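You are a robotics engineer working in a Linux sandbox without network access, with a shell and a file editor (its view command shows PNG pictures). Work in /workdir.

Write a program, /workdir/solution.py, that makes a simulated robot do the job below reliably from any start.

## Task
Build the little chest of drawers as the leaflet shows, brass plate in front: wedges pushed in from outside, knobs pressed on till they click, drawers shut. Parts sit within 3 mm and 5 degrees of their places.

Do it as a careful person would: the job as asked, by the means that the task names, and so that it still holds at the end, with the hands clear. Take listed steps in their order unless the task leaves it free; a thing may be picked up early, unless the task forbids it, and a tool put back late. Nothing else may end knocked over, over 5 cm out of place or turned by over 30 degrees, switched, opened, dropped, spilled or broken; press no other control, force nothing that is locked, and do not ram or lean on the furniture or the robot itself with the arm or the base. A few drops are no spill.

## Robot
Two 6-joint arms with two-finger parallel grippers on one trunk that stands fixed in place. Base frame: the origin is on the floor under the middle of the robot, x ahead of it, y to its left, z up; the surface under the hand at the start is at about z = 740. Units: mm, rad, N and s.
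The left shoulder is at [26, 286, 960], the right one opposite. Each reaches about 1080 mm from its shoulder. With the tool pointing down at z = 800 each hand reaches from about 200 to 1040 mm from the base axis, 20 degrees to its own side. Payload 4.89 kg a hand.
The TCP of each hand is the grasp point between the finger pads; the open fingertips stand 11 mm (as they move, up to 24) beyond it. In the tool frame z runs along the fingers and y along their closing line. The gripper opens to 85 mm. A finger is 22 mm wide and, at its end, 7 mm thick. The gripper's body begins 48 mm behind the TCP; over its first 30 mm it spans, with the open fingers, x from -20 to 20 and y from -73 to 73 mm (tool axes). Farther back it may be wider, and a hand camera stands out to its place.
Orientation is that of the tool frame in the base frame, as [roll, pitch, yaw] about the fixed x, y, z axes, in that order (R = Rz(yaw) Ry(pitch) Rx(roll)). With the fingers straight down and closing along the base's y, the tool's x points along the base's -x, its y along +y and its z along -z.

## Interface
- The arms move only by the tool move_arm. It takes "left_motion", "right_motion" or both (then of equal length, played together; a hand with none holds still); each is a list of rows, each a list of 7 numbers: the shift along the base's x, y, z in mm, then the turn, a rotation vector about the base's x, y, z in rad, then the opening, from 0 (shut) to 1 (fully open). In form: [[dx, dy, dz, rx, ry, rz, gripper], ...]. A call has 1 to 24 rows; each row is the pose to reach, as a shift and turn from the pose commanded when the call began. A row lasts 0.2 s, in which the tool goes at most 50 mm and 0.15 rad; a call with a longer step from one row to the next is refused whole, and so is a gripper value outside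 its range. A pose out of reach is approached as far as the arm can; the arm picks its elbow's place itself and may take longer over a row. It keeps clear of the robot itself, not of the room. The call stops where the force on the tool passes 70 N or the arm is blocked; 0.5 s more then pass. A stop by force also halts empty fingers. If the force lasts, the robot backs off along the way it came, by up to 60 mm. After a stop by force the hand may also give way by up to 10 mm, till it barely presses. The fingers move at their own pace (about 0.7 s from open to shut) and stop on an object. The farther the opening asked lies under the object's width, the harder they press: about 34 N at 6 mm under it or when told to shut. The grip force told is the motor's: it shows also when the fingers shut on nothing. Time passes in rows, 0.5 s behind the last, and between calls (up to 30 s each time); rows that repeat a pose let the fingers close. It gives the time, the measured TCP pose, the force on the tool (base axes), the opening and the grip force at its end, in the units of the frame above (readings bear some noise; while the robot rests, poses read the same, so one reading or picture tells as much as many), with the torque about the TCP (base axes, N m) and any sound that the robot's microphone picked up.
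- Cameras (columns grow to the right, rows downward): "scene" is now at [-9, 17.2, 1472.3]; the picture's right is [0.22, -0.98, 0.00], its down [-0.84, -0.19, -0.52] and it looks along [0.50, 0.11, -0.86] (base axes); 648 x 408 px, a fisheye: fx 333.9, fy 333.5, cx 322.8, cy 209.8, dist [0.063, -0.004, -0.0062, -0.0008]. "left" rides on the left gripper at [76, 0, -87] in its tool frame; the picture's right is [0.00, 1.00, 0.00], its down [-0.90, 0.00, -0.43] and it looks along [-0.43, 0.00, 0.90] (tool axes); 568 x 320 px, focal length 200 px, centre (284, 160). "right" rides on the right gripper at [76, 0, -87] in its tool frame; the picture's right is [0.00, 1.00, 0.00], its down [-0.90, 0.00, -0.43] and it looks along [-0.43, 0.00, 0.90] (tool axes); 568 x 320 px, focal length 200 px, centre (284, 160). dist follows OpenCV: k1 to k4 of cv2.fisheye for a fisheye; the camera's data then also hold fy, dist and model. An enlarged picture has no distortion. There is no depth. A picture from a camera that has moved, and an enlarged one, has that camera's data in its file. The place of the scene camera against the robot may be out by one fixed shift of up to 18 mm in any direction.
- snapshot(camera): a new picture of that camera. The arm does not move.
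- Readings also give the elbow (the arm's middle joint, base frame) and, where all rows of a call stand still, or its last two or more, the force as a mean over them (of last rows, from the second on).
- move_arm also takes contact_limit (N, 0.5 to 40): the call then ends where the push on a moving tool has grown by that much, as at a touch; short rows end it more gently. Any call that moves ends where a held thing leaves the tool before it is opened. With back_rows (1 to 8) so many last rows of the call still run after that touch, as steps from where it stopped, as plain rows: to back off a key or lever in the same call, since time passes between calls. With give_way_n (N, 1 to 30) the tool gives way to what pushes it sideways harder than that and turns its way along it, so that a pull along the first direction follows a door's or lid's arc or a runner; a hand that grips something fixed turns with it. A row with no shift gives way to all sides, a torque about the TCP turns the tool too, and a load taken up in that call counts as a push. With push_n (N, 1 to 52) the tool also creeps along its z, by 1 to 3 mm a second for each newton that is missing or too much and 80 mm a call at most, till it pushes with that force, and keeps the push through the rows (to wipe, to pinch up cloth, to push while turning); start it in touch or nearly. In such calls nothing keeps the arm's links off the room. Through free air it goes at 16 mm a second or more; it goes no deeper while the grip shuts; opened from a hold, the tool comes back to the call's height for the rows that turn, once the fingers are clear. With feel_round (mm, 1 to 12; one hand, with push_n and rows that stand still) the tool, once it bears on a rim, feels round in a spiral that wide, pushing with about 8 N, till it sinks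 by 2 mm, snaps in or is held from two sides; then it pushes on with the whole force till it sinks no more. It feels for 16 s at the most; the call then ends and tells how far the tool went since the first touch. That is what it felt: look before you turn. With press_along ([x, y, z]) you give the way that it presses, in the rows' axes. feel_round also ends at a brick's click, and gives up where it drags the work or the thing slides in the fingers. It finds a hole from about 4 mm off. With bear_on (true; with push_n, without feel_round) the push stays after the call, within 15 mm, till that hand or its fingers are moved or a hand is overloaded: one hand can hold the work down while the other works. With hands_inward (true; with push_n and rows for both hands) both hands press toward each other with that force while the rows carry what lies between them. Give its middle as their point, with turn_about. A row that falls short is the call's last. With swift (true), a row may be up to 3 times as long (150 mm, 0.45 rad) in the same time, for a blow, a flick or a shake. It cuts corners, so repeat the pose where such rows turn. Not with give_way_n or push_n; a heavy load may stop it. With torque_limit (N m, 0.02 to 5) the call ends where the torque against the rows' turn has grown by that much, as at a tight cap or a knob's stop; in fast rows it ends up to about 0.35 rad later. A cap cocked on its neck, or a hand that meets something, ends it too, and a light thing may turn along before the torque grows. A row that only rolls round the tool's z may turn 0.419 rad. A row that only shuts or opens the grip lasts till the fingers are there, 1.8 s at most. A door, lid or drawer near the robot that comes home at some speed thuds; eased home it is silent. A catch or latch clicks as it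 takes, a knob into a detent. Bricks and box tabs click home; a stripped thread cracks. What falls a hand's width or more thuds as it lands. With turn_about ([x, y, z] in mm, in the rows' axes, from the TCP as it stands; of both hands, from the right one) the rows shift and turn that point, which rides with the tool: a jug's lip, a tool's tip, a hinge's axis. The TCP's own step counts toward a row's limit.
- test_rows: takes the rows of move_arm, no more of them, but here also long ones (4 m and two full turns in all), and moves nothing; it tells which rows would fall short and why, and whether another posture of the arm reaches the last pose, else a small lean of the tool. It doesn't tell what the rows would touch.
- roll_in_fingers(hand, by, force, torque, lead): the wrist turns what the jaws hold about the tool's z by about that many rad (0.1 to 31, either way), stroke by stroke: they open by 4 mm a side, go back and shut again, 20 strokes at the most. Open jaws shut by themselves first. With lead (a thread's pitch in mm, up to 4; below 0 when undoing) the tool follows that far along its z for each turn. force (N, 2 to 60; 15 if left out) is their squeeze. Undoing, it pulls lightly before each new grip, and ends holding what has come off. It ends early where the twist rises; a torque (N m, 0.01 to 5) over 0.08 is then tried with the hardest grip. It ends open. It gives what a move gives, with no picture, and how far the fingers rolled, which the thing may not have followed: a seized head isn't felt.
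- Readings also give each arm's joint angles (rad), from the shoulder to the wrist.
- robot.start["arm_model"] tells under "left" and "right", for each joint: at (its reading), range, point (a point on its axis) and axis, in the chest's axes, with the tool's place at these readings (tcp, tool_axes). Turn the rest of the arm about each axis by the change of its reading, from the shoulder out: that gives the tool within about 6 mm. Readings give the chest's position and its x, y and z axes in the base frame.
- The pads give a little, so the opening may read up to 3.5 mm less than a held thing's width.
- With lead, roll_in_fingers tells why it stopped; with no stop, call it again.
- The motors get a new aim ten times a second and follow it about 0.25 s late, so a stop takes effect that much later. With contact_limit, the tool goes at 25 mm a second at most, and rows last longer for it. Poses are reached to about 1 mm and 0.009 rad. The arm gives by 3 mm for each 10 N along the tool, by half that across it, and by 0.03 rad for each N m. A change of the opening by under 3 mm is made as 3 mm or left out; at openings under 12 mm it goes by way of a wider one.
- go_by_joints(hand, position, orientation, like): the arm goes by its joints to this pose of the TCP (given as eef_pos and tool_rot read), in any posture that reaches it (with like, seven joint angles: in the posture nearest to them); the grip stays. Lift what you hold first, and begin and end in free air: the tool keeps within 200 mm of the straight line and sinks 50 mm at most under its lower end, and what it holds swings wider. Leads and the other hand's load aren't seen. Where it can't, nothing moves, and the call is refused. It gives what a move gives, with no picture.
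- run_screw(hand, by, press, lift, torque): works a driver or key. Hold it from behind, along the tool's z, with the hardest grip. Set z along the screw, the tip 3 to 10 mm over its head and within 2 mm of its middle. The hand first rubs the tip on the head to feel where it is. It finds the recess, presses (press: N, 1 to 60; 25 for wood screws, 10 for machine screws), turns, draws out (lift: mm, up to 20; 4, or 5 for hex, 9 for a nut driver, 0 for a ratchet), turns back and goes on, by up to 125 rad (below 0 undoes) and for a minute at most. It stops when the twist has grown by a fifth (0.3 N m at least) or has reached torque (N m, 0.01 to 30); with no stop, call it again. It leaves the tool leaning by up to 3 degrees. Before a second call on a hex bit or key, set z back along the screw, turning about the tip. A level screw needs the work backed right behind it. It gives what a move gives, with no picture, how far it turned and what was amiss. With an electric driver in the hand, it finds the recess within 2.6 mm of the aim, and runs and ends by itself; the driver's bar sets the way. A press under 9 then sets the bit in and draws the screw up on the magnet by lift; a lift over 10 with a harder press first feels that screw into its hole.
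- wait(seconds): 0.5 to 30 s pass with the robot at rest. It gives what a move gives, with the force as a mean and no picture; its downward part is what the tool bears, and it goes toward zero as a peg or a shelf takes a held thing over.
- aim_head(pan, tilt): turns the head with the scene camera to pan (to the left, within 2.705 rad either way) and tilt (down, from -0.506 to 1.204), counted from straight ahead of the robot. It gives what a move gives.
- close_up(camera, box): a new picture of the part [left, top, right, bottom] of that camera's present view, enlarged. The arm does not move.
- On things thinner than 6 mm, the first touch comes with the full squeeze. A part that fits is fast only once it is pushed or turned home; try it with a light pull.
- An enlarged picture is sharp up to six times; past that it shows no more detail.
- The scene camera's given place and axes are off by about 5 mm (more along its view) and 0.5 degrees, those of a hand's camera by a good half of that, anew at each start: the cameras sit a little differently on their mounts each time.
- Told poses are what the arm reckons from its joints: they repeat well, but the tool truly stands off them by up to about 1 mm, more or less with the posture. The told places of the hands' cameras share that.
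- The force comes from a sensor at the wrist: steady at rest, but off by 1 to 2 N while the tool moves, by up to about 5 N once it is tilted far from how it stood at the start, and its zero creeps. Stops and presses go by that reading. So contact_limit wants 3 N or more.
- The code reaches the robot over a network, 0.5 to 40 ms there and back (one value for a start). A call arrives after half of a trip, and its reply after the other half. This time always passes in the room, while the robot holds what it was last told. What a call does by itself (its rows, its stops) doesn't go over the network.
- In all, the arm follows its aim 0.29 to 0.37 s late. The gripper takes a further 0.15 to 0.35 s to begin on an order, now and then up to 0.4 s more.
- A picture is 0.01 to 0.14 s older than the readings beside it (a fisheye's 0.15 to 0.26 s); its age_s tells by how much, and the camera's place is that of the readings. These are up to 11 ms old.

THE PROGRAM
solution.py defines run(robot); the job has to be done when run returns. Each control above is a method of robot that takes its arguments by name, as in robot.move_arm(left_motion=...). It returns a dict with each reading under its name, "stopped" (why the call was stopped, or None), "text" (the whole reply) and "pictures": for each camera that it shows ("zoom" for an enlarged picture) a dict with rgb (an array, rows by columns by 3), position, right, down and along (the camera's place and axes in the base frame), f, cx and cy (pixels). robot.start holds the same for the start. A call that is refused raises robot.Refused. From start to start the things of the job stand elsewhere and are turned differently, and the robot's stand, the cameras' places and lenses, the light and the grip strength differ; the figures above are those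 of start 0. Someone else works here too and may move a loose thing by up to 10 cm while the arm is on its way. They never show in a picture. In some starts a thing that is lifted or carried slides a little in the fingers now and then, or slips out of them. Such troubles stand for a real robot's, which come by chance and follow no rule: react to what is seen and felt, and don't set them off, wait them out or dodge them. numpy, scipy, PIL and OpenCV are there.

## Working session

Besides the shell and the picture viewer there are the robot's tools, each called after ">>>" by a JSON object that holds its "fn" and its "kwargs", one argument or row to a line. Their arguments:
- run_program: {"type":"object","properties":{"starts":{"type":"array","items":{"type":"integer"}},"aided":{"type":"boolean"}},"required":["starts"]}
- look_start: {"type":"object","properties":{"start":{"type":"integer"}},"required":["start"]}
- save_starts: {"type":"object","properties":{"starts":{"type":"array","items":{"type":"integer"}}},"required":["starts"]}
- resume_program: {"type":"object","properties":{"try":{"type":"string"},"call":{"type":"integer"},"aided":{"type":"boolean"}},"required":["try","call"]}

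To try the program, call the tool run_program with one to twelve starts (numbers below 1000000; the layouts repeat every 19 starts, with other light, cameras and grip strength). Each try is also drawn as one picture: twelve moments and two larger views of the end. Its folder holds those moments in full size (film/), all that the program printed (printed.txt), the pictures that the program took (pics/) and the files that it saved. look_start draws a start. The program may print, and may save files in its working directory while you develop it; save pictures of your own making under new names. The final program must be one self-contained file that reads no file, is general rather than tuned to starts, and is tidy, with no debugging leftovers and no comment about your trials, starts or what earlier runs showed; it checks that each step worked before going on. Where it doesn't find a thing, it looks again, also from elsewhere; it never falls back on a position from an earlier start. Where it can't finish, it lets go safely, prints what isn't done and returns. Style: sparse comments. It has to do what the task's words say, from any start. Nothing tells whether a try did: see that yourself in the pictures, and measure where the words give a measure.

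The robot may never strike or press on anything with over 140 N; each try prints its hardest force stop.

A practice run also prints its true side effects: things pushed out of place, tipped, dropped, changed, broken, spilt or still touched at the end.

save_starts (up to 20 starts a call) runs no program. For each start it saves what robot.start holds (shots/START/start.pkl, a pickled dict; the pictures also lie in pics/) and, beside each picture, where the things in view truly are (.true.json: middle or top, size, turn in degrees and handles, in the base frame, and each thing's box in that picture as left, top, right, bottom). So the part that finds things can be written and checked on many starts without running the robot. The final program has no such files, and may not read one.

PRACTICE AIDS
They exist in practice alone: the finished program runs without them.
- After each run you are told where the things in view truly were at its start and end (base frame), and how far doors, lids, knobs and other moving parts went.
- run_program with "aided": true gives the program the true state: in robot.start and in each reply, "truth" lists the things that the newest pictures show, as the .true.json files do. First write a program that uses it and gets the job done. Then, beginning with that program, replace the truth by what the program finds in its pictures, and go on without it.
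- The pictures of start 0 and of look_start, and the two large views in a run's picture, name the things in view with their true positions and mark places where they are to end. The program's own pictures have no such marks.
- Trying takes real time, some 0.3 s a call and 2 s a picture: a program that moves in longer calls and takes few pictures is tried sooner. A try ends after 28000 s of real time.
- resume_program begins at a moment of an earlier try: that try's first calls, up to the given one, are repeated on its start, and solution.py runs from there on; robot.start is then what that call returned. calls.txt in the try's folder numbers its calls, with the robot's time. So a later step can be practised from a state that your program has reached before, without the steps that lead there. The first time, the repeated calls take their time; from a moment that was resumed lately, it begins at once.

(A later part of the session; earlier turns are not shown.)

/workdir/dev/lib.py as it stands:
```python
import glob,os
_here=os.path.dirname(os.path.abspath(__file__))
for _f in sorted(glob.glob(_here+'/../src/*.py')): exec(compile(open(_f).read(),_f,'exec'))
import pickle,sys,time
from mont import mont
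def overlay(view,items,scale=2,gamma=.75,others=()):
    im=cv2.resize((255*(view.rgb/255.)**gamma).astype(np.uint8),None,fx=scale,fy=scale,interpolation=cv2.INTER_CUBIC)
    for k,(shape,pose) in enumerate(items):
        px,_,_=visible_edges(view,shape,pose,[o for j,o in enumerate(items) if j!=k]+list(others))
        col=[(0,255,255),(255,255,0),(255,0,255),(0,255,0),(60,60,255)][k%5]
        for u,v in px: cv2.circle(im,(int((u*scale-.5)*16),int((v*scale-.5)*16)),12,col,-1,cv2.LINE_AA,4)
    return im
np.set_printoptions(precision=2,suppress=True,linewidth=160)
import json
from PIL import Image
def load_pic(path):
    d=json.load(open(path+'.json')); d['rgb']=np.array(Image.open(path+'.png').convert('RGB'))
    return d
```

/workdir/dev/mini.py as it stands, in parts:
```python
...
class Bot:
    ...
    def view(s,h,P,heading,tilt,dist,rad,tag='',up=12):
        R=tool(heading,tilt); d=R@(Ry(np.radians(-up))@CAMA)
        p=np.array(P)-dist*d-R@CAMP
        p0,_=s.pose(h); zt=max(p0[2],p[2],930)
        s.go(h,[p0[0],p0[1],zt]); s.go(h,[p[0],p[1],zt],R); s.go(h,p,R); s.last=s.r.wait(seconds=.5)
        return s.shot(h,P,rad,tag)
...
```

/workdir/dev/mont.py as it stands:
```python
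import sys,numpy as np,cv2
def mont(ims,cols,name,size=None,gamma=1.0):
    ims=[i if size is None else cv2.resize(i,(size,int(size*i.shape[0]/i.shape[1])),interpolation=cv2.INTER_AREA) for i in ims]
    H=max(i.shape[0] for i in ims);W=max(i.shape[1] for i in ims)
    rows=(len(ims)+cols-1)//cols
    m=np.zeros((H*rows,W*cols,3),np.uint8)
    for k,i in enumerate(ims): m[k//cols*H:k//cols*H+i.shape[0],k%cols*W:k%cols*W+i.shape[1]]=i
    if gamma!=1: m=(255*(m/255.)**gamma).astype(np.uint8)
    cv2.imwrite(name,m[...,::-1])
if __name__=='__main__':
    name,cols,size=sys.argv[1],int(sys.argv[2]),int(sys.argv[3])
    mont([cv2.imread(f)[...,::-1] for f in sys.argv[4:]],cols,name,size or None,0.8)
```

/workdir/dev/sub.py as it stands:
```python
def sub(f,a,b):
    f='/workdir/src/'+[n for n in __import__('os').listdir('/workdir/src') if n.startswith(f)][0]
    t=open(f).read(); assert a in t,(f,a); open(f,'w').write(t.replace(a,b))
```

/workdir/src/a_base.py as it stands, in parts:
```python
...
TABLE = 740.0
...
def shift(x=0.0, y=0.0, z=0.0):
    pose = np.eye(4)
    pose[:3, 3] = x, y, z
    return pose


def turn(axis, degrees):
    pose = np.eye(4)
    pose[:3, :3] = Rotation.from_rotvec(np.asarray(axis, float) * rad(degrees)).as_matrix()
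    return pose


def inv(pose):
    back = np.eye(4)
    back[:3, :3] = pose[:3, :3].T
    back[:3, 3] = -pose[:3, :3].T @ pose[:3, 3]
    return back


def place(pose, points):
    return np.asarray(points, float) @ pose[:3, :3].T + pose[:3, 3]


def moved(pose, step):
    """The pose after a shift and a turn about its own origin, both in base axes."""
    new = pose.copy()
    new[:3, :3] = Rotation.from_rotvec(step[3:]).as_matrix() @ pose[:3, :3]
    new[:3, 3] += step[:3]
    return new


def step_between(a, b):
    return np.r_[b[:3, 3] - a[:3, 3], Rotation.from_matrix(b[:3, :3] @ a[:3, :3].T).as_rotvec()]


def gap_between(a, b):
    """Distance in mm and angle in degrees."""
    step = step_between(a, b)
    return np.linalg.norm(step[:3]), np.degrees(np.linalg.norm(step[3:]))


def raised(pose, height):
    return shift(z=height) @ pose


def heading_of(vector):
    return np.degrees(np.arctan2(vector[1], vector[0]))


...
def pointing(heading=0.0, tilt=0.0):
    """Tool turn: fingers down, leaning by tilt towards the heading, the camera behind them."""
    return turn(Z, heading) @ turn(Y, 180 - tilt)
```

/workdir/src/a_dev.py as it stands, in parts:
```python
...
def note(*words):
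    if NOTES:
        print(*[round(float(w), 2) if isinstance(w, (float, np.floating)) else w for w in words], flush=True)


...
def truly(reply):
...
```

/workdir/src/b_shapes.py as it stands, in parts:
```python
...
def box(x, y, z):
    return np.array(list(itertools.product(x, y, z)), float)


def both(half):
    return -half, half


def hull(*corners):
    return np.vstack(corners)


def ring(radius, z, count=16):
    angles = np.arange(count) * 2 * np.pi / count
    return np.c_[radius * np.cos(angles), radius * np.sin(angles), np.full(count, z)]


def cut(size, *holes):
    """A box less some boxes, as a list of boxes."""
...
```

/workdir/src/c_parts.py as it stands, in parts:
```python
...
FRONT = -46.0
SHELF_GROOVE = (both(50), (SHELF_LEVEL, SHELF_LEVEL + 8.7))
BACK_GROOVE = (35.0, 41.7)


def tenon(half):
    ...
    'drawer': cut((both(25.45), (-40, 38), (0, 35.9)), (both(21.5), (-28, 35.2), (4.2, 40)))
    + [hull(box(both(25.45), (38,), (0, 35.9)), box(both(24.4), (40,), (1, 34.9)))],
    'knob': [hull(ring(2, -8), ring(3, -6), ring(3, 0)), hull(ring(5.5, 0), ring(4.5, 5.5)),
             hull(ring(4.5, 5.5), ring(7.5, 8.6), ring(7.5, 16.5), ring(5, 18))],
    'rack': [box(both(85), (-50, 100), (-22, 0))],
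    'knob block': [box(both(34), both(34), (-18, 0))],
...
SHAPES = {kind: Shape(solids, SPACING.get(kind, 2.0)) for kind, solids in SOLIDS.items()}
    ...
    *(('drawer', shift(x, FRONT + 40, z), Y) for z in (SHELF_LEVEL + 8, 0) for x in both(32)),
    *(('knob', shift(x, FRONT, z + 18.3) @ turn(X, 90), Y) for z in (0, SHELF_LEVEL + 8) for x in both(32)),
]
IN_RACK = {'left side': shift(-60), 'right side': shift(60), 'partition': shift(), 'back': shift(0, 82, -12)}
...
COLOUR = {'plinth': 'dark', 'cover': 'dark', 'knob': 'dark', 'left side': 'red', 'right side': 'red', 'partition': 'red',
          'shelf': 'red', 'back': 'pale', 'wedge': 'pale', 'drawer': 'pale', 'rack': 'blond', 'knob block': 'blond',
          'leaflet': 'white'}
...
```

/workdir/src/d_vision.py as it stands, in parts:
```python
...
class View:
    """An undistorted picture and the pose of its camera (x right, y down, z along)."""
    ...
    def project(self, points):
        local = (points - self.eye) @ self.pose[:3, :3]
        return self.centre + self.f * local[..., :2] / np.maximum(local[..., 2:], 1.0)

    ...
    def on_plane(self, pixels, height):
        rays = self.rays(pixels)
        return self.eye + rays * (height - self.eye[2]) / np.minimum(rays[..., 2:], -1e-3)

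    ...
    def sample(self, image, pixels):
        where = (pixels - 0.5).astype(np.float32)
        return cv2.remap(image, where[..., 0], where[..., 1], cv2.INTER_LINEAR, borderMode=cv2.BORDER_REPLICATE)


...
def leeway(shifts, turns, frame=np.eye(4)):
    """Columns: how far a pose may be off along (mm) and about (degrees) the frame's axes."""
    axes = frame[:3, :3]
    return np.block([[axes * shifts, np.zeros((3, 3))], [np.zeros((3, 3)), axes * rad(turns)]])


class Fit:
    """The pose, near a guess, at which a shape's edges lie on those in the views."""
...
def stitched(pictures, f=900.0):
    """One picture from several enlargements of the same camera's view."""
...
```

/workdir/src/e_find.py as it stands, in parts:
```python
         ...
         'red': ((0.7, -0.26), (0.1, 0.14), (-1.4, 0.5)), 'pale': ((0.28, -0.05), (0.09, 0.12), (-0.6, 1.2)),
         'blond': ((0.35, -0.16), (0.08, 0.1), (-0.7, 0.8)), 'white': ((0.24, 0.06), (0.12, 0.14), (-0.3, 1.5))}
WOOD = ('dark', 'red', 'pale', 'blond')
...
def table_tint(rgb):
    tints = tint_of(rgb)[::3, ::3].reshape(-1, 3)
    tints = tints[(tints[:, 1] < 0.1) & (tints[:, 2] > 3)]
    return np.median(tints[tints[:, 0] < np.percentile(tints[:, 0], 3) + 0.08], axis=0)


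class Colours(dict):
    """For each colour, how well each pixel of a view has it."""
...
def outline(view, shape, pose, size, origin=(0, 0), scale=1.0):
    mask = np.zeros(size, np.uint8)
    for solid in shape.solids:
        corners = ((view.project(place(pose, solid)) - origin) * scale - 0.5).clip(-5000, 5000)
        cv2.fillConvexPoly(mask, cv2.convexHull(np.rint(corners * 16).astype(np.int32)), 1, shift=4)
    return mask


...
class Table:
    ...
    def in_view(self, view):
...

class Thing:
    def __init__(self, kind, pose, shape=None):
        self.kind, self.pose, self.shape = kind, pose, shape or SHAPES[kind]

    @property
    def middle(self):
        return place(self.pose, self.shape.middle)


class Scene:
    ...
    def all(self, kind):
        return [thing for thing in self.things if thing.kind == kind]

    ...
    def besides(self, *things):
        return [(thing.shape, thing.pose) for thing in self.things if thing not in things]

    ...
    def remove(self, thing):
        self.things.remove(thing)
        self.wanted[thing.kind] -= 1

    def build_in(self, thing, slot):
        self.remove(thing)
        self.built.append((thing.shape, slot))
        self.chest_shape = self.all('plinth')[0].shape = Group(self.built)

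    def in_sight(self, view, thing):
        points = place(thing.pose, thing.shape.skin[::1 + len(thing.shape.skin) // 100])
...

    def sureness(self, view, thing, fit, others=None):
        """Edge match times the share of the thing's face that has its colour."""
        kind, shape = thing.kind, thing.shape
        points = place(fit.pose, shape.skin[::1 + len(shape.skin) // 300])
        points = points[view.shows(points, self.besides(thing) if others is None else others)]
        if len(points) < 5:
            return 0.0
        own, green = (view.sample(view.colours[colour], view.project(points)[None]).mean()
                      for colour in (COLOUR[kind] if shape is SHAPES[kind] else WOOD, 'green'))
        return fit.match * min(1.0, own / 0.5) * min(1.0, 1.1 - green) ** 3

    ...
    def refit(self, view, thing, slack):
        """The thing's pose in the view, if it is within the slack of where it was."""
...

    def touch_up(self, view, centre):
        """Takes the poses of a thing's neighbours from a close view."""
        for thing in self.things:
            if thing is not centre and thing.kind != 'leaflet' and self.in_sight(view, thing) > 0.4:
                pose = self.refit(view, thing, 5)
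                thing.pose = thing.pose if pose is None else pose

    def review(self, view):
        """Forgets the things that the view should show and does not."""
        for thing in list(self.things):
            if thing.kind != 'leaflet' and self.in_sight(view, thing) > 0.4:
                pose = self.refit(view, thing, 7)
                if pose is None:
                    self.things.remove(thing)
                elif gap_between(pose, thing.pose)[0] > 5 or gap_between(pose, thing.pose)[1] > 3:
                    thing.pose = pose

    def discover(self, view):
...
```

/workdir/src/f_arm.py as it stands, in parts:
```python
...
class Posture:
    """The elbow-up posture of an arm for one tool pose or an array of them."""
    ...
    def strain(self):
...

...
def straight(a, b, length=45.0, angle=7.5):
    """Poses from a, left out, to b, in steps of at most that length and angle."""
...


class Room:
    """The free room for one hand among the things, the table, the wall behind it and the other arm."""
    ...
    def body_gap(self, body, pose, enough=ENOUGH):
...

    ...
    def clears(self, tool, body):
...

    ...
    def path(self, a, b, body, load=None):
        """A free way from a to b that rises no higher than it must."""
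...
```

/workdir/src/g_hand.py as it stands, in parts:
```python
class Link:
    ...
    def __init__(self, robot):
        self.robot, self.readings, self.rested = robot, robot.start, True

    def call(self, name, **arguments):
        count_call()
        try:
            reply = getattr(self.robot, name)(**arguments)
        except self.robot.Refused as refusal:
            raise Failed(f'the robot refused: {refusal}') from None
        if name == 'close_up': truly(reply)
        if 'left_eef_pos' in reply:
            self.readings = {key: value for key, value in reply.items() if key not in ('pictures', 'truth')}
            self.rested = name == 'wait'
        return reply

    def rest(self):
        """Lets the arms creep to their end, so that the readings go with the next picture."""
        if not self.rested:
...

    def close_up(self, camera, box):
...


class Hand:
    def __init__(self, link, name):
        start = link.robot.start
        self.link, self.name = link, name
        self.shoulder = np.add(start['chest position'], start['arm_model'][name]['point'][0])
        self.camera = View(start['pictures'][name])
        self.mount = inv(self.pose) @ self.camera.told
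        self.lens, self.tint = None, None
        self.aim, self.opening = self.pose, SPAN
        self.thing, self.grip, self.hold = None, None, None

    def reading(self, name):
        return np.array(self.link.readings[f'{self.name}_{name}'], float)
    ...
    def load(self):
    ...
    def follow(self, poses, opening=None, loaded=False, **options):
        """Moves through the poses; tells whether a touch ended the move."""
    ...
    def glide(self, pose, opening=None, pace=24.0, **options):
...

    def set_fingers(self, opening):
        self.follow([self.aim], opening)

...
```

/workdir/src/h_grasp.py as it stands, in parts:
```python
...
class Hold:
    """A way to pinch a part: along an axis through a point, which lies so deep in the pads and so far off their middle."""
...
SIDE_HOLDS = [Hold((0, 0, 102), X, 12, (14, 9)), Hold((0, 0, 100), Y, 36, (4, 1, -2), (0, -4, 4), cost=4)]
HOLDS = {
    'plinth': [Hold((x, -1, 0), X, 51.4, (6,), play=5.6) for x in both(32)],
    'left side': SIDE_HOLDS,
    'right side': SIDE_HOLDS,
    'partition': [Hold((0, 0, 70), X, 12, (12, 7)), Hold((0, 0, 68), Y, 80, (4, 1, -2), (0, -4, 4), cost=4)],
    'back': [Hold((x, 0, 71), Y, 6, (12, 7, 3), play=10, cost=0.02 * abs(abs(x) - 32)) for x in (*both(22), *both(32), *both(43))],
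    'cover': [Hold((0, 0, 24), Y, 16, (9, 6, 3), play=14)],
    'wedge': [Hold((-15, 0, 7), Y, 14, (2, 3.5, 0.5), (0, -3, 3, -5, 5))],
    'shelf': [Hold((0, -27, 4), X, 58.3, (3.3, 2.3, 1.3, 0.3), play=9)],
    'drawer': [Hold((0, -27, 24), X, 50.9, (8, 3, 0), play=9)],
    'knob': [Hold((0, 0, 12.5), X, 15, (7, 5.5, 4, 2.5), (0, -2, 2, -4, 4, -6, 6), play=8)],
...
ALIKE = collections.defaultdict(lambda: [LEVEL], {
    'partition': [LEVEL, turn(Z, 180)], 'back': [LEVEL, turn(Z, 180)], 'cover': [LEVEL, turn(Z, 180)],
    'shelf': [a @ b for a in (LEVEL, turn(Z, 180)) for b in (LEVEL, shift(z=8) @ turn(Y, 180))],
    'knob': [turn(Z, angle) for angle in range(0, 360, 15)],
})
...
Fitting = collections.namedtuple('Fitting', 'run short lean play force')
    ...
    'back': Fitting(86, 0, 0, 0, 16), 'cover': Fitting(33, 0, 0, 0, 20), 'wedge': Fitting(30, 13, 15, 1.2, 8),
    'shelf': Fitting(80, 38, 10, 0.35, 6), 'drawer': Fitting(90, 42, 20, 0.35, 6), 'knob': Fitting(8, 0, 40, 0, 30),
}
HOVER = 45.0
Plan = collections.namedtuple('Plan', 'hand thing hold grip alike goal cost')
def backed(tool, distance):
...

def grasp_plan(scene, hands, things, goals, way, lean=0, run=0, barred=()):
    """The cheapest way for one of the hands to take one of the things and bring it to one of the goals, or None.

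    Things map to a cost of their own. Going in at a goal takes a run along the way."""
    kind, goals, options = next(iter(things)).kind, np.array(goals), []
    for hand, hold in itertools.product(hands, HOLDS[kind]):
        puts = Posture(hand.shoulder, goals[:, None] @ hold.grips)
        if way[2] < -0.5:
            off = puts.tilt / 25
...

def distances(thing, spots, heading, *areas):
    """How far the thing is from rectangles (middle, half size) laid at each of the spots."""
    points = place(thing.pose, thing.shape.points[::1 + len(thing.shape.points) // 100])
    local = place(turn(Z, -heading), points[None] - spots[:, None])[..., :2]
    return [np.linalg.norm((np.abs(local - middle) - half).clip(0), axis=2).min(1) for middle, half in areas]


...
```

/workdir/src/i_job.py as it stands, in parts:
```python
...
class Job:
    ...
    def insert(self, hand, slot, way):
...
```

View /workdir/pics/m.png

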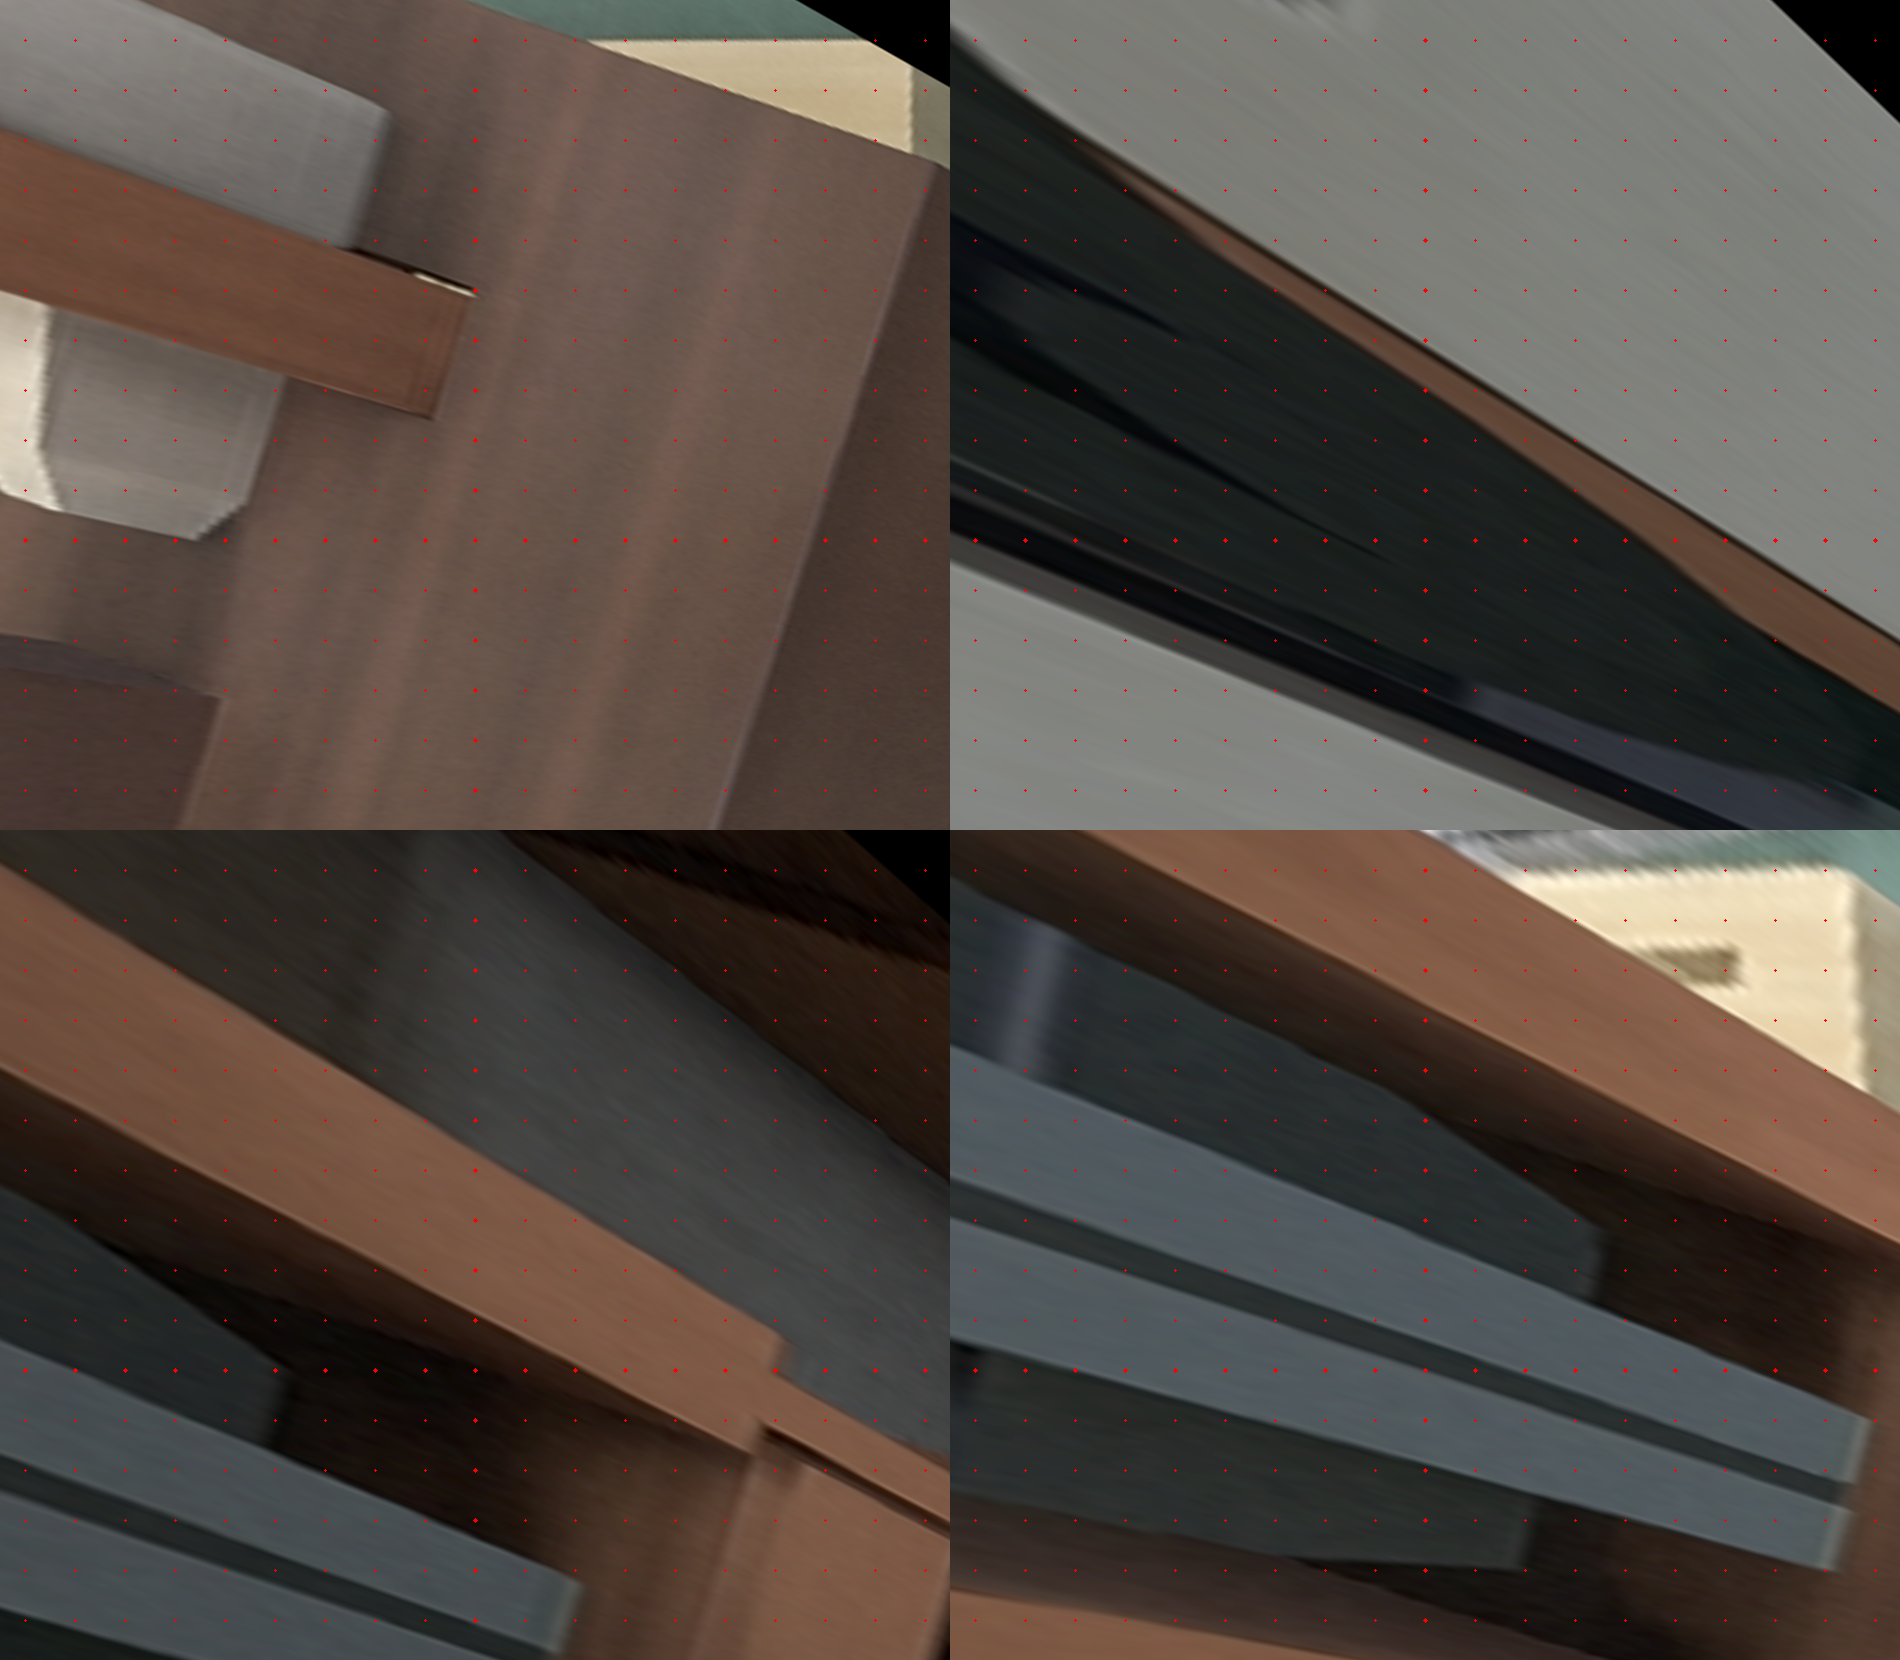

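```bash
cd /workdir && cat > dev/t16.py <<'EOF'
from lib import *
ims=[]
st=pickle.load(open(f'runs/012_start13/state157.pkl','rb'))
rack=[p for k,p in st['things'] if k=='rack'][0]
for f in ('runs/012_start13/pics/192_zoom.png','runs/012_start13/pics/158_zoom.png'):
        v=View(load_pic(f[:-4]),st['hands'][0]['lens'])
        fit=Fit([v],SHAPES['rack'],rack,leeway((3,3,1),(.1,.1,1)))
        print(f,fit.match,step_between(rack,fit.pose))
        s=4; xs=np.arange(-95,95,1/s); ys=np.arange(108,-58,-1/s)
        P=place(fit.pose,np.stack(np.broadcast_arrays(xs[None],ys[:,None],0),-1))
        uv=(v.project(P)-.5).astype(np.float32)
        im=cv2.remap(v.rgb,uv[...,0],uv[...,1],cv2.INTER_CUBIC)
        for x in range(-90,95,10):
            for y in range(-50,105,10): cv2.circle(im,(int((x+95)*s),int((108-y)*s)),1+(x==0 or y==0),(255,0,0),-1)
        ims.append(im)
mont(ims,2,'pics/m.png',gamma=.8)
EOF
python3 dev/t16.py
```

```text
runs/012_start13/pics/192_zoom.png 0.8639711041514265 [-0.51 -0.27 -0.18  0.    0.   -0.  ]
runs/012_start13/pics/158_zoom.png 0.8349635924345589 [ 1.22  0.21  0.03 -0.   -0.    0.  ]
```

View /workdir/pics/m.png

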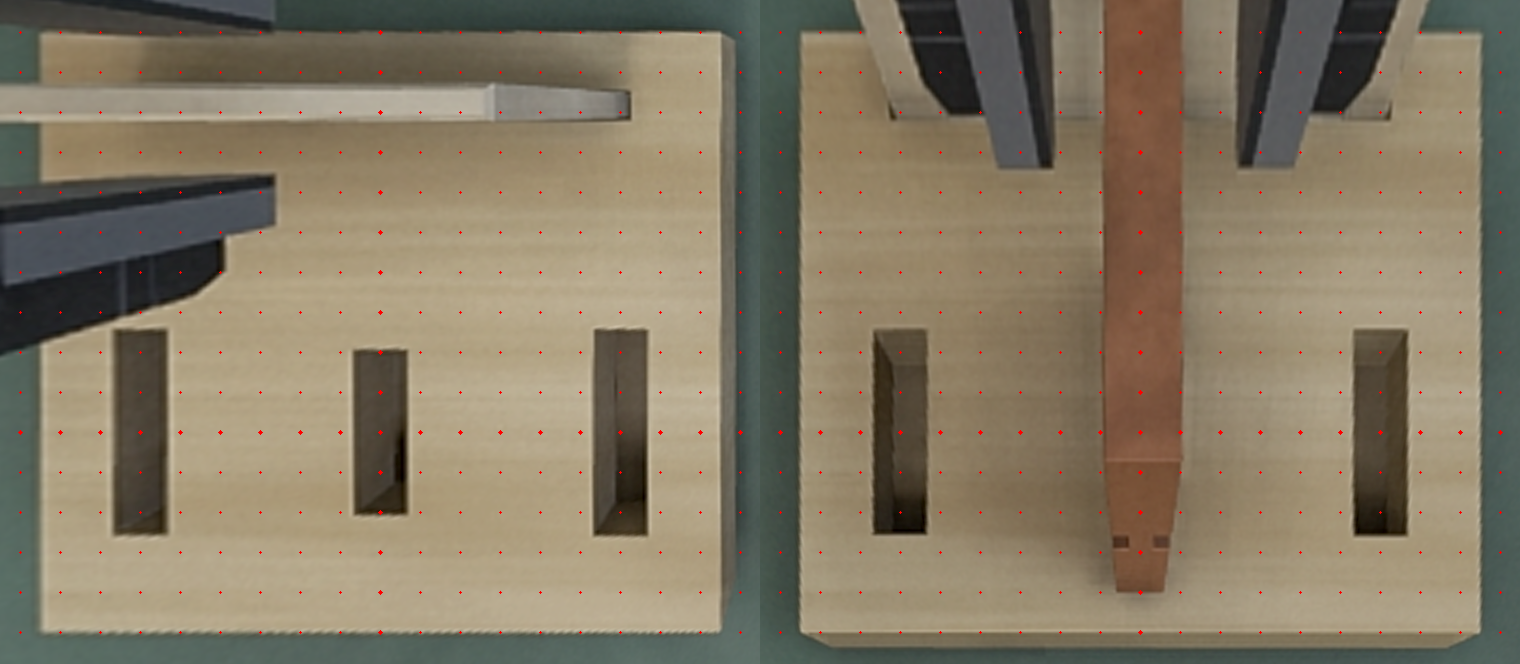

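```bash
cd /workdir && cp -r src src_v1 && python3 - <<'EOF'
import sys
sys.path.insert(0,'dev')
from sub import sub
# ---- parts
sub('c_', "    + [hull(box(both(25.45), (38,), (0, 35.9)), box(both(24.4), (40,), (1, 34.9)))],",
"""    + [hull(box(both(25.45), (38,), (0, 35.9)), box(both(24.4), (40,), (1, 34.9))),
       place(KNOB_HOLE, hull(ring(3.3, -1), ring(3.3, 0.1)))],""")
sub('c_', "BACK_GROOVE = (35.0, 41.7)\n", "BACK_GROOVE = (35.0, 41.7)\nKNOB_HOLE = shift(0, -40, 18.3) @ turn(X, 90)\n")
sub('c_', "shift(x, FRONT, z + 18.3) @ turn(X, 90), Y)", "shift(x, FRONT + 40, z) @ KNOB_HOLE, Y)")
sub('c_', "    'rack': [box(both(85), (-50, 100), (-22, 0))],",
"""    'rack': cut((both(85), (-50, 100), (-22, 0)), ((-66.7, -53.3), both(25.7), (-14, 1)), ((53.3, 66.7), both(25.7), (-14, 1)),
                (both(6.7), both(20.7), (-14, 1)), (both(62.5), (78.3, 85.7), (-16, 1))),""")
# ---- finding
sub('e_', "'white': ((0.24, 0.06), (0.12, 0.14), (-0.3, 1.5))}", "'white': ((0.24, 0.06), (0.12, 0.14), (-0.3, 1.5)),\n         'black': ((0.3, 0.0), (0.3, 0.3), (-9.0, -1.0))}")
sub('e_', """        self.kind, self.pose, self.shape = kind, pose, shape or SHAPES[kind]
""", """        self.kind, self.pose, self.shape = kind, pose, shape or SHAPES[kind]
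        self.pixel, self.sure = None, False
""")
sub('e_', "class Thing:\n", 'class Thing:\n    """Its pixel tells where the head saw it; it is sure once a hand has seen it there."""\n\n')
sub('e_', """        own, green = (view.sample(view.colours[colour], view.project(points)[None]).mean()
                      for colour in (COLOUR[kind] if shape is SHAPES[kind] else WOOD, 'green'))
""", """        colour = ('dark', 'black') if kind == 'knob' else COLOUR[kind] if shape is SHAPES[kind] else WOOD
        own, green = (view.sample(view.colours[name], view.project(points)[None]).mean() for name in (colour, 'green'))
""")
sub('e_', """            if thing is not centre and thing.kind != 'leaflet' and self.in_sight(view, thing) > 0.4:
                pose = self.refit(view, thing, 5)
                thing.pose = thing.pose if pose is None else pose
""", """            if thing is not centre and thing.kind != 'leaflet' and not thing.sure and self.in_sight(view, thing) > 0.6:
                pose = self.refit(view, thing, 5)
                if pose is not None:
                    thing.pose, thing.sure = pose, True
""")
sub('e_', """                if pose is None:
                    self.things.remove(thing)
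                elif gap_between(pose, thing.pose)[0] > 5 or gap_between(pose, thing.pose)[1] > 3:
                    thing.pose = pose
""", """                if pose is None or np.any(np.array(gap_between(pose, thing.pose)) > (6, 4)):
                    self.things.remove(thing)
                if pose is not None and thing not in self.things:
                    self.things.append(Thing(thing.kind, pose, thing.shape))
""")
sub('e_', """    def build_in(self""", """    def riders(self, thing):
        \"\"\"The boards that stand in the thing, if it is the rack.\"\"\"
        return [board for board in self.things if thing.kind == 'rack' and board.kind in IN_RACK
                and gap_between(board.pose, thing.pose @ IN_RACK[board.kind])[0] < 10]

    def move(self, thing, pose):
        change = pose @ inv(thing.pose)
        for one in self.riders(thing) + [thing]:
            one.pose = change @ one.pose

    def build_in(self""")
t=open('src/e_find.py').read()
t+='''
    def clutter(self, view):
        """Points of the table that are neither bare nor hidden by a known thing."""
        known = view.colours['green'] > 0.3
        for shape, pose in self.besides():
            known |= outline(view, shape, pose, known.shape) > 0
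        rows, columns = np.nonzero(cv2.erode(self.table.in_view(view) * ~known, np.ones((25, 25)))[::12, ::12])
        return view.on_plane(np.c_[columns, rows] * 12.0, TABLE)
'''
open('src/e_find.py','w').write(t)
# ---- hand
sub('g_', """        self.robot, self.readings, self.rested = robot, robot.start, True
""", """        self.robot, self.readings, self.rested, self.clicks = robot, robot.start, True, 0
""")
sub('g_', "        if name == 'close_up': truly(reply)\n", "        truly(reply, name)\n        self.clicks += any(line.startswith('heard') and ('snap' in line or 'click' in line) for line in reply['text'].splitlines())\n")
sub('g_', "class Hand:\n", '''class Head:
    """The head's camera, whose told place is put right by what the hands see."""
    DOUBT = np.array([12, 12, 5, 0.008, 0.008, 0.008])

    def __init__(self, link):
        self.link, self.view, self.rise, self.error, self.anchors = link, None, 0.0, np.zeros(6), {}

    def look(self):
        self.link.call('aim_head', pan=0.0, tilt=0.9)
        self.link.rest()
        self.view = View(stitched([self.link.close_up('scene', (left, top, left + 190, top + 190))
                                   for left in (138, 318) for top in (25, 205)]))
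        self.view.colours = Colours(self.view, table_tint(self.view.rgb))
        return self.amend(self.error)

    def amend(self, error):
        self.error, self.view.pose = error, moved(raised(self.view.told, self.rise), error)
        return self.view

    def learn(self, things):
        """Learns from the things that are sure, and shifts the others to match."""
        seen = [thing for thing in things if thing.pixel is not None]
        self.anchors.update({thing: np.r_[thing.pixel, thing.middle] for thing in seen if thing.sure})
        pairs = np.reshape(list(self.anchors.values()), (-1, 5))

        def misses(error):
            return np.r_[error / self.DOUBT, (self.amend(error).project(pairs[:, 2:]) - pairs[:, :2]).ravel()]

        self.amend(least_squares(misses, self.error, x_scale=self.DOUBT, loss='soft_l1', f_scale=2.0).x)
        for thing in seen:
            if not thing.sure:
                thing.pose = shift(*self.view.on_plane(thing.pixel, thing.middle[2]) - thing.middle) @ thing.pose


class Hand:
''')
sub('g_', """        self.thing, self.grip, self.hold = None, None, None
""", """        self.thing, self.grip, self.hold = None, None, None
        self.way_out = None
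""")
sub('g_', """    def set_fingers(""", """    def press(self, direction, force, depth):
        \"\"\"Pushes on by up to the depth till it meets that force, then gives way till it barely presses.\"\"\"
        free = self.reading('ft_force')
        self.glide(shift(*depth * direction) @ self.aim, pace=1.2, contact_limit=force)
        for _ in range(4):
            load = (free - self.reading('ft_force')) @ direction
            note('   press', load)
            if load < 2.5:
                break
            self.follow([shift(*-direction * load / 4.5) @ self.aim], loaded=True)
        self.aim = self.pose

    def set_fingers(""")
# ---- grasps
sub('h_', """    'left side': SIDE_HOLDS,""", """    'rack': [Hold((x, 0, 0), X, 46.6, (6,), play=6.3) for x in both(30)],
    'left side': SIDE_HOLDS,""")
sub('h_', "(0, -3, 3, -5, 5))],\n    'shelf'", "(0, -3, 3, -5, 5)), Hold((0, 0, 4), X, 43.9, (1, -1), cost=1)],\n    'shelf'")
sub('h_', "(3.3, 2.3, 1.3, 0.3), play=9)],", "(3.3, 2.3, 1.3, 0.3), play=9),\n              Hold((0, 0, 4), X, 58.3, (3.3,), cost=0.3), Hold((0, 0, 4), Y, 80, (3.3,), cost=2)],")
sub('h_', "(8, 3, 0), play=9)],", "(8, 3, 0), play=9), Hold((0, 0, 21), X, 50.9, (6, 0), cost=0.3),\n               Hold((0, 27, 24), X, 50.9, (6, 0), cost=1), Hold((0, 0, 18), Y, 80, (3, -3), cost=2)],")
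t=open('src/h_grasp.py').read()
a=t.index("def grasp_plan("); b=t.index("def distances(")
t=t[:a]+'''def grasp_plan(scene, hands, things, goals, way=-Z, lean=0, run=0, goal_costs=0.0):
    """The cheapest way for one of the hands to take one of the things and bring it to one of the goals, or None.

    Going in at a goal takes a run along the way."""
    kind, goals, options = things[0].kind, np.array(goals), []
    for hand, hold in itertools.product(hands, HOLDS[kind]):
        puts = Posture(hand.shoulder, goals[:, None] @ hold.grips)
        if way[2] < -0.5:
            off = puts.tilt / 25
        else:
            off = np.degrees(np.arccos(np.clip(puts.tools[..., :3, 2] @ pointing(heading_of(way), lean)[:3, 2], -1, 1))) / 12
        camera_ahead = puts.tools[..., :3, 0] @ (way * (1, 1, 0)) > 0.1
        put_costs = puts.strain() + np.where(off < 3, off ** 2, np.inf) + (1 + lean / 8) * camera_ahead
        put_costs += np.reshape(goal_costs, (-1, 1))
        usable = np.flatnonzero(np.isfinite(put_costs.min(0)))
        for thing in things:
            picks = Posture(hand.shoulder, (thing.pose @ np.array(ALIKE[kind]))[:, None] @ hold.grips[usable])
            pick_costs = picks.strain() + (picks.tilt / 45) ** 2 + 2 * hand.mishaps[kind]
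            pick_costs[(picks.tools[..., 2, :3] @ hold.tips.T).min(-1) + picks.tools[..., 2, 3] < TABLE + 0.5] = np.inf
            totals = hold.costs[usable] + pick_costs.min(0) + put_costs[:, usable].min(0)
            options += [(totals[k], hand, thing, hold, usable[k], pick_costs[:, k], put_costs[:, usable[k]])
                        for k in np.flatnonzero(np.isfinite(totals))]

    @functools.lru_cache(None)
    def room(hand, *without):
        return Room(hand, scene.table, scene.besides(*without))

    @functools.lru_cache(None)
    def can_put(hand, thing, hold, i, goal):
        passing = [goals[goal], *straight(goals[goal], shift(*-way * (run + 15)) @ goals[goal], 20)]
        tools = [pose @ hold.grips[i] for pose in passing] + [backed(goals[goal] @ hold.grips[i], 30)]
        return (all(room(hand, thing, *scene.riders(thing)).clears(tool, hold.body) for tool in tools)
                and (not run or all(room(hand, thing, *scene.all('plinth')).body_gap(thing.shape, pose, 2) > 1 for pose in passing)))

    def can_pick(hand, thing, hold, i, alike):
        tool = thing.pose @ ALIKE[kind][alike] @ hold.grips[i]
        return all(room(hand).clears(pose, hold.body) for pose in (tool, backed(tool, 15), backed(tool, HOVER), raised(tool, 30)))

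    def first(costs, most, fits):
        return next((k for k in np.argsort(costs)[:most] if np.isfinite(costs[k]) and fits(k)), None)

    best = None
    for total, hand, thing, hold, i, pick_costs, put_costs in sorted(options, key=lambda option: option[0])[:2000]:
        if best and total > best.cost - 0.5:
            break
        goal = first(put_costs, 3, functools.partial(can_put, hand, thing, hold, i))
        alike = None if goal is None else first(pick_costs, 12, functools.partial(can_pick, hand, thing, hold, i))
        if alike is not None and (not best or hold.costs[i] + pick_costs[alike] + put_costs[goal] < best.cost):
            best = Plan(hand, thing, hold, hold.grips[i], ALIKE[kind][alike], goal, hold.costs[i] + pick_costs[alike] + put_costs[goal])
    return best


'''+t[b:]
open('src/h_grasp.py','w').write(t)
sub('g_', "        self.way_out = None\n", "        self.way_out, self.mishaps = None, collections.Counter()\n")
sub('h_', "'knob': Fitting(8, 0, 40, 0, 30)", "'knob': Fitting(8, 0, 40, 0, 12)")
EOF
grep -n "down \|STOPPED" runs/012_start13/printed.txt runs/012_start8/printed.txt runs/011_start*/printed.txt | head -20; grep -n "left \[" runs/012_start13/printed.txt runs/011_start*/printed.txt | head -20
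```

```text
runs/012_start13/printed.txt:9:  down 0.03 [ 0.   0.1 -2.4]
runs/011_start13/printed.txt:10:  down -0.31 [-0.1  0.3 -2.3]
runs/011_start8/printed.txt:10:  down 0.42 [ 0.3  0.2 -1.1]
runs/012_start13/printed.txt:18:  left [-0.06  0.77 11.91  0.04 -0.04 -0.15] [-0.5  0.1  0. ]
runs/012_start13/printed.txt:23:  left [-0.13  0.3  -0.02  0.01  0.13  0.11] [0.2 0.8 1.9]
runs/012_start13/printed.txt:36:  left [0.32 0.18 0.1  0.   0.07 0.04] [0.8 0.3 4.2]
runs/012_start13/printed.txt:49:  left [-0.1   0.42 -0.34  0.01 -0.05  0.3 ] [-1.4  0.4  3.2]
runs/012_start13/printed.txt:62:  left [0.14 0.63 0.75 0.27 0.36 0.02] [-1.6 -0.5  4.4]
runs/011_start13/printed.txt:22:  left [ 0.19  0.64 -0.    0.16 -0.01 -0.15] [0.4 1.  1.9]
runs/011_start13/printed.txt:41:  left [ 0.08  0.02  0.16 -0.01 -0.05  0.1 ] [-0.4  0.7  2.2]
runs/011_start13/printed.txt:60:  left [-0.02  0.28 -0.51 -0.06 -0.05 -0.2 ] [-2.4  0.9  2.8]
runs/011_start13/printed.txt:79:  left [0.36 0.19 0.43 0.14 0.02 0.07] [-1.2  0.5  2.9]
runs/011_start13/printed.txt:98:  left [ 0.46 -0.77  0.55 -0.01 -0.01 -0.09] [-2.2  0.6  3.9]
runs/011_start8/printed.txt:22:  left [-0.82  1.7  12.01  0.79  0.19 -0.46] [1.2 0.  2.4]
runs/011_start8/printed.txt:31:  left [-0.42  1.88 11.9   0.78 -0.16 -0.16] [ 0.6 -0.3  1.8]
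runs/011_start8/printed.txt:40:  left [ 0.04 -0.33 -0.93 -0.04  0.19 -0.04] [ 0.1 -0.5  1.3]
runs/011_start8/printed.txt:59:  left [-0.1   1.22 11.36  0.15 -0.09 -0.  ] [-0.3  0.2 -1.1]
runs/011_start8/printed.txt:68:  left [-1.07  3.76 12.33  0.31  0.17  0.05] [-0.8 -0.3 -0.6]
runs/011_start8/printed.txt:77:  left [-0.22  1.74 12.32  0.36  0.14 -0.18] [ 0.2 -0.5  0.7]
runs/011_start8/printed.txt:86:  left [ 0.04 -0.35 -0.04 -0.24  0.18 -0.23] [ 0.5 -0.1  3.4]
```

```bash
cd /workdir; ls; ls src dev runs; wc -l src/*.py
```

```text
data
dev
pics
runs
shots
solution.py
src
src_v1
start0
dev:
build.py
lib.py
mini.py
mont.py
off_left0.pkl
off_right0.pkl
ortho.py
sub.py
t1.py
t10.py
t11.py
t12.py
t13.py
t14.py
t15.py
t16.py
t2.py
t3.py
t4.py
t5.py
t6.py
t7.py
t8.py
t9.py
truth.py

runs:
002_start3
003_start3
004_start0
005_start0
006_start0
006_start1
006_start2
006_start3
006_start4
006_start5
006_start6
006_start7
006_start8
006_start9
007_start10
007_start11
007_start12
007_start13
007_start14
007_start15
007_start16
007_start17
007_start18
008_start3
009_start13
009_start8
010_start13
010_start8
011_start13
011_start8
012_start13
012_start8
013_start13
014_start13
015_start13
016_start13

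src:
a_base.py
a_dev.py
b_shapes.py
c_parts.py
d_vision.py
e_find.py
f_arm.py
g_hand.py
h_grasp.py
i_job.py
   86 src/a_base.py
   99 src/a_dev.py
  138 src/b_shapes.py
   80 src/c_parts.py
  216 src/d_vision.py
  272 src/e_find.py
  160 src/f_arm.py
  184 src/g_hand.py
  157 src/h_grasp.py
  401 src/i_job.py
 1793 total
```

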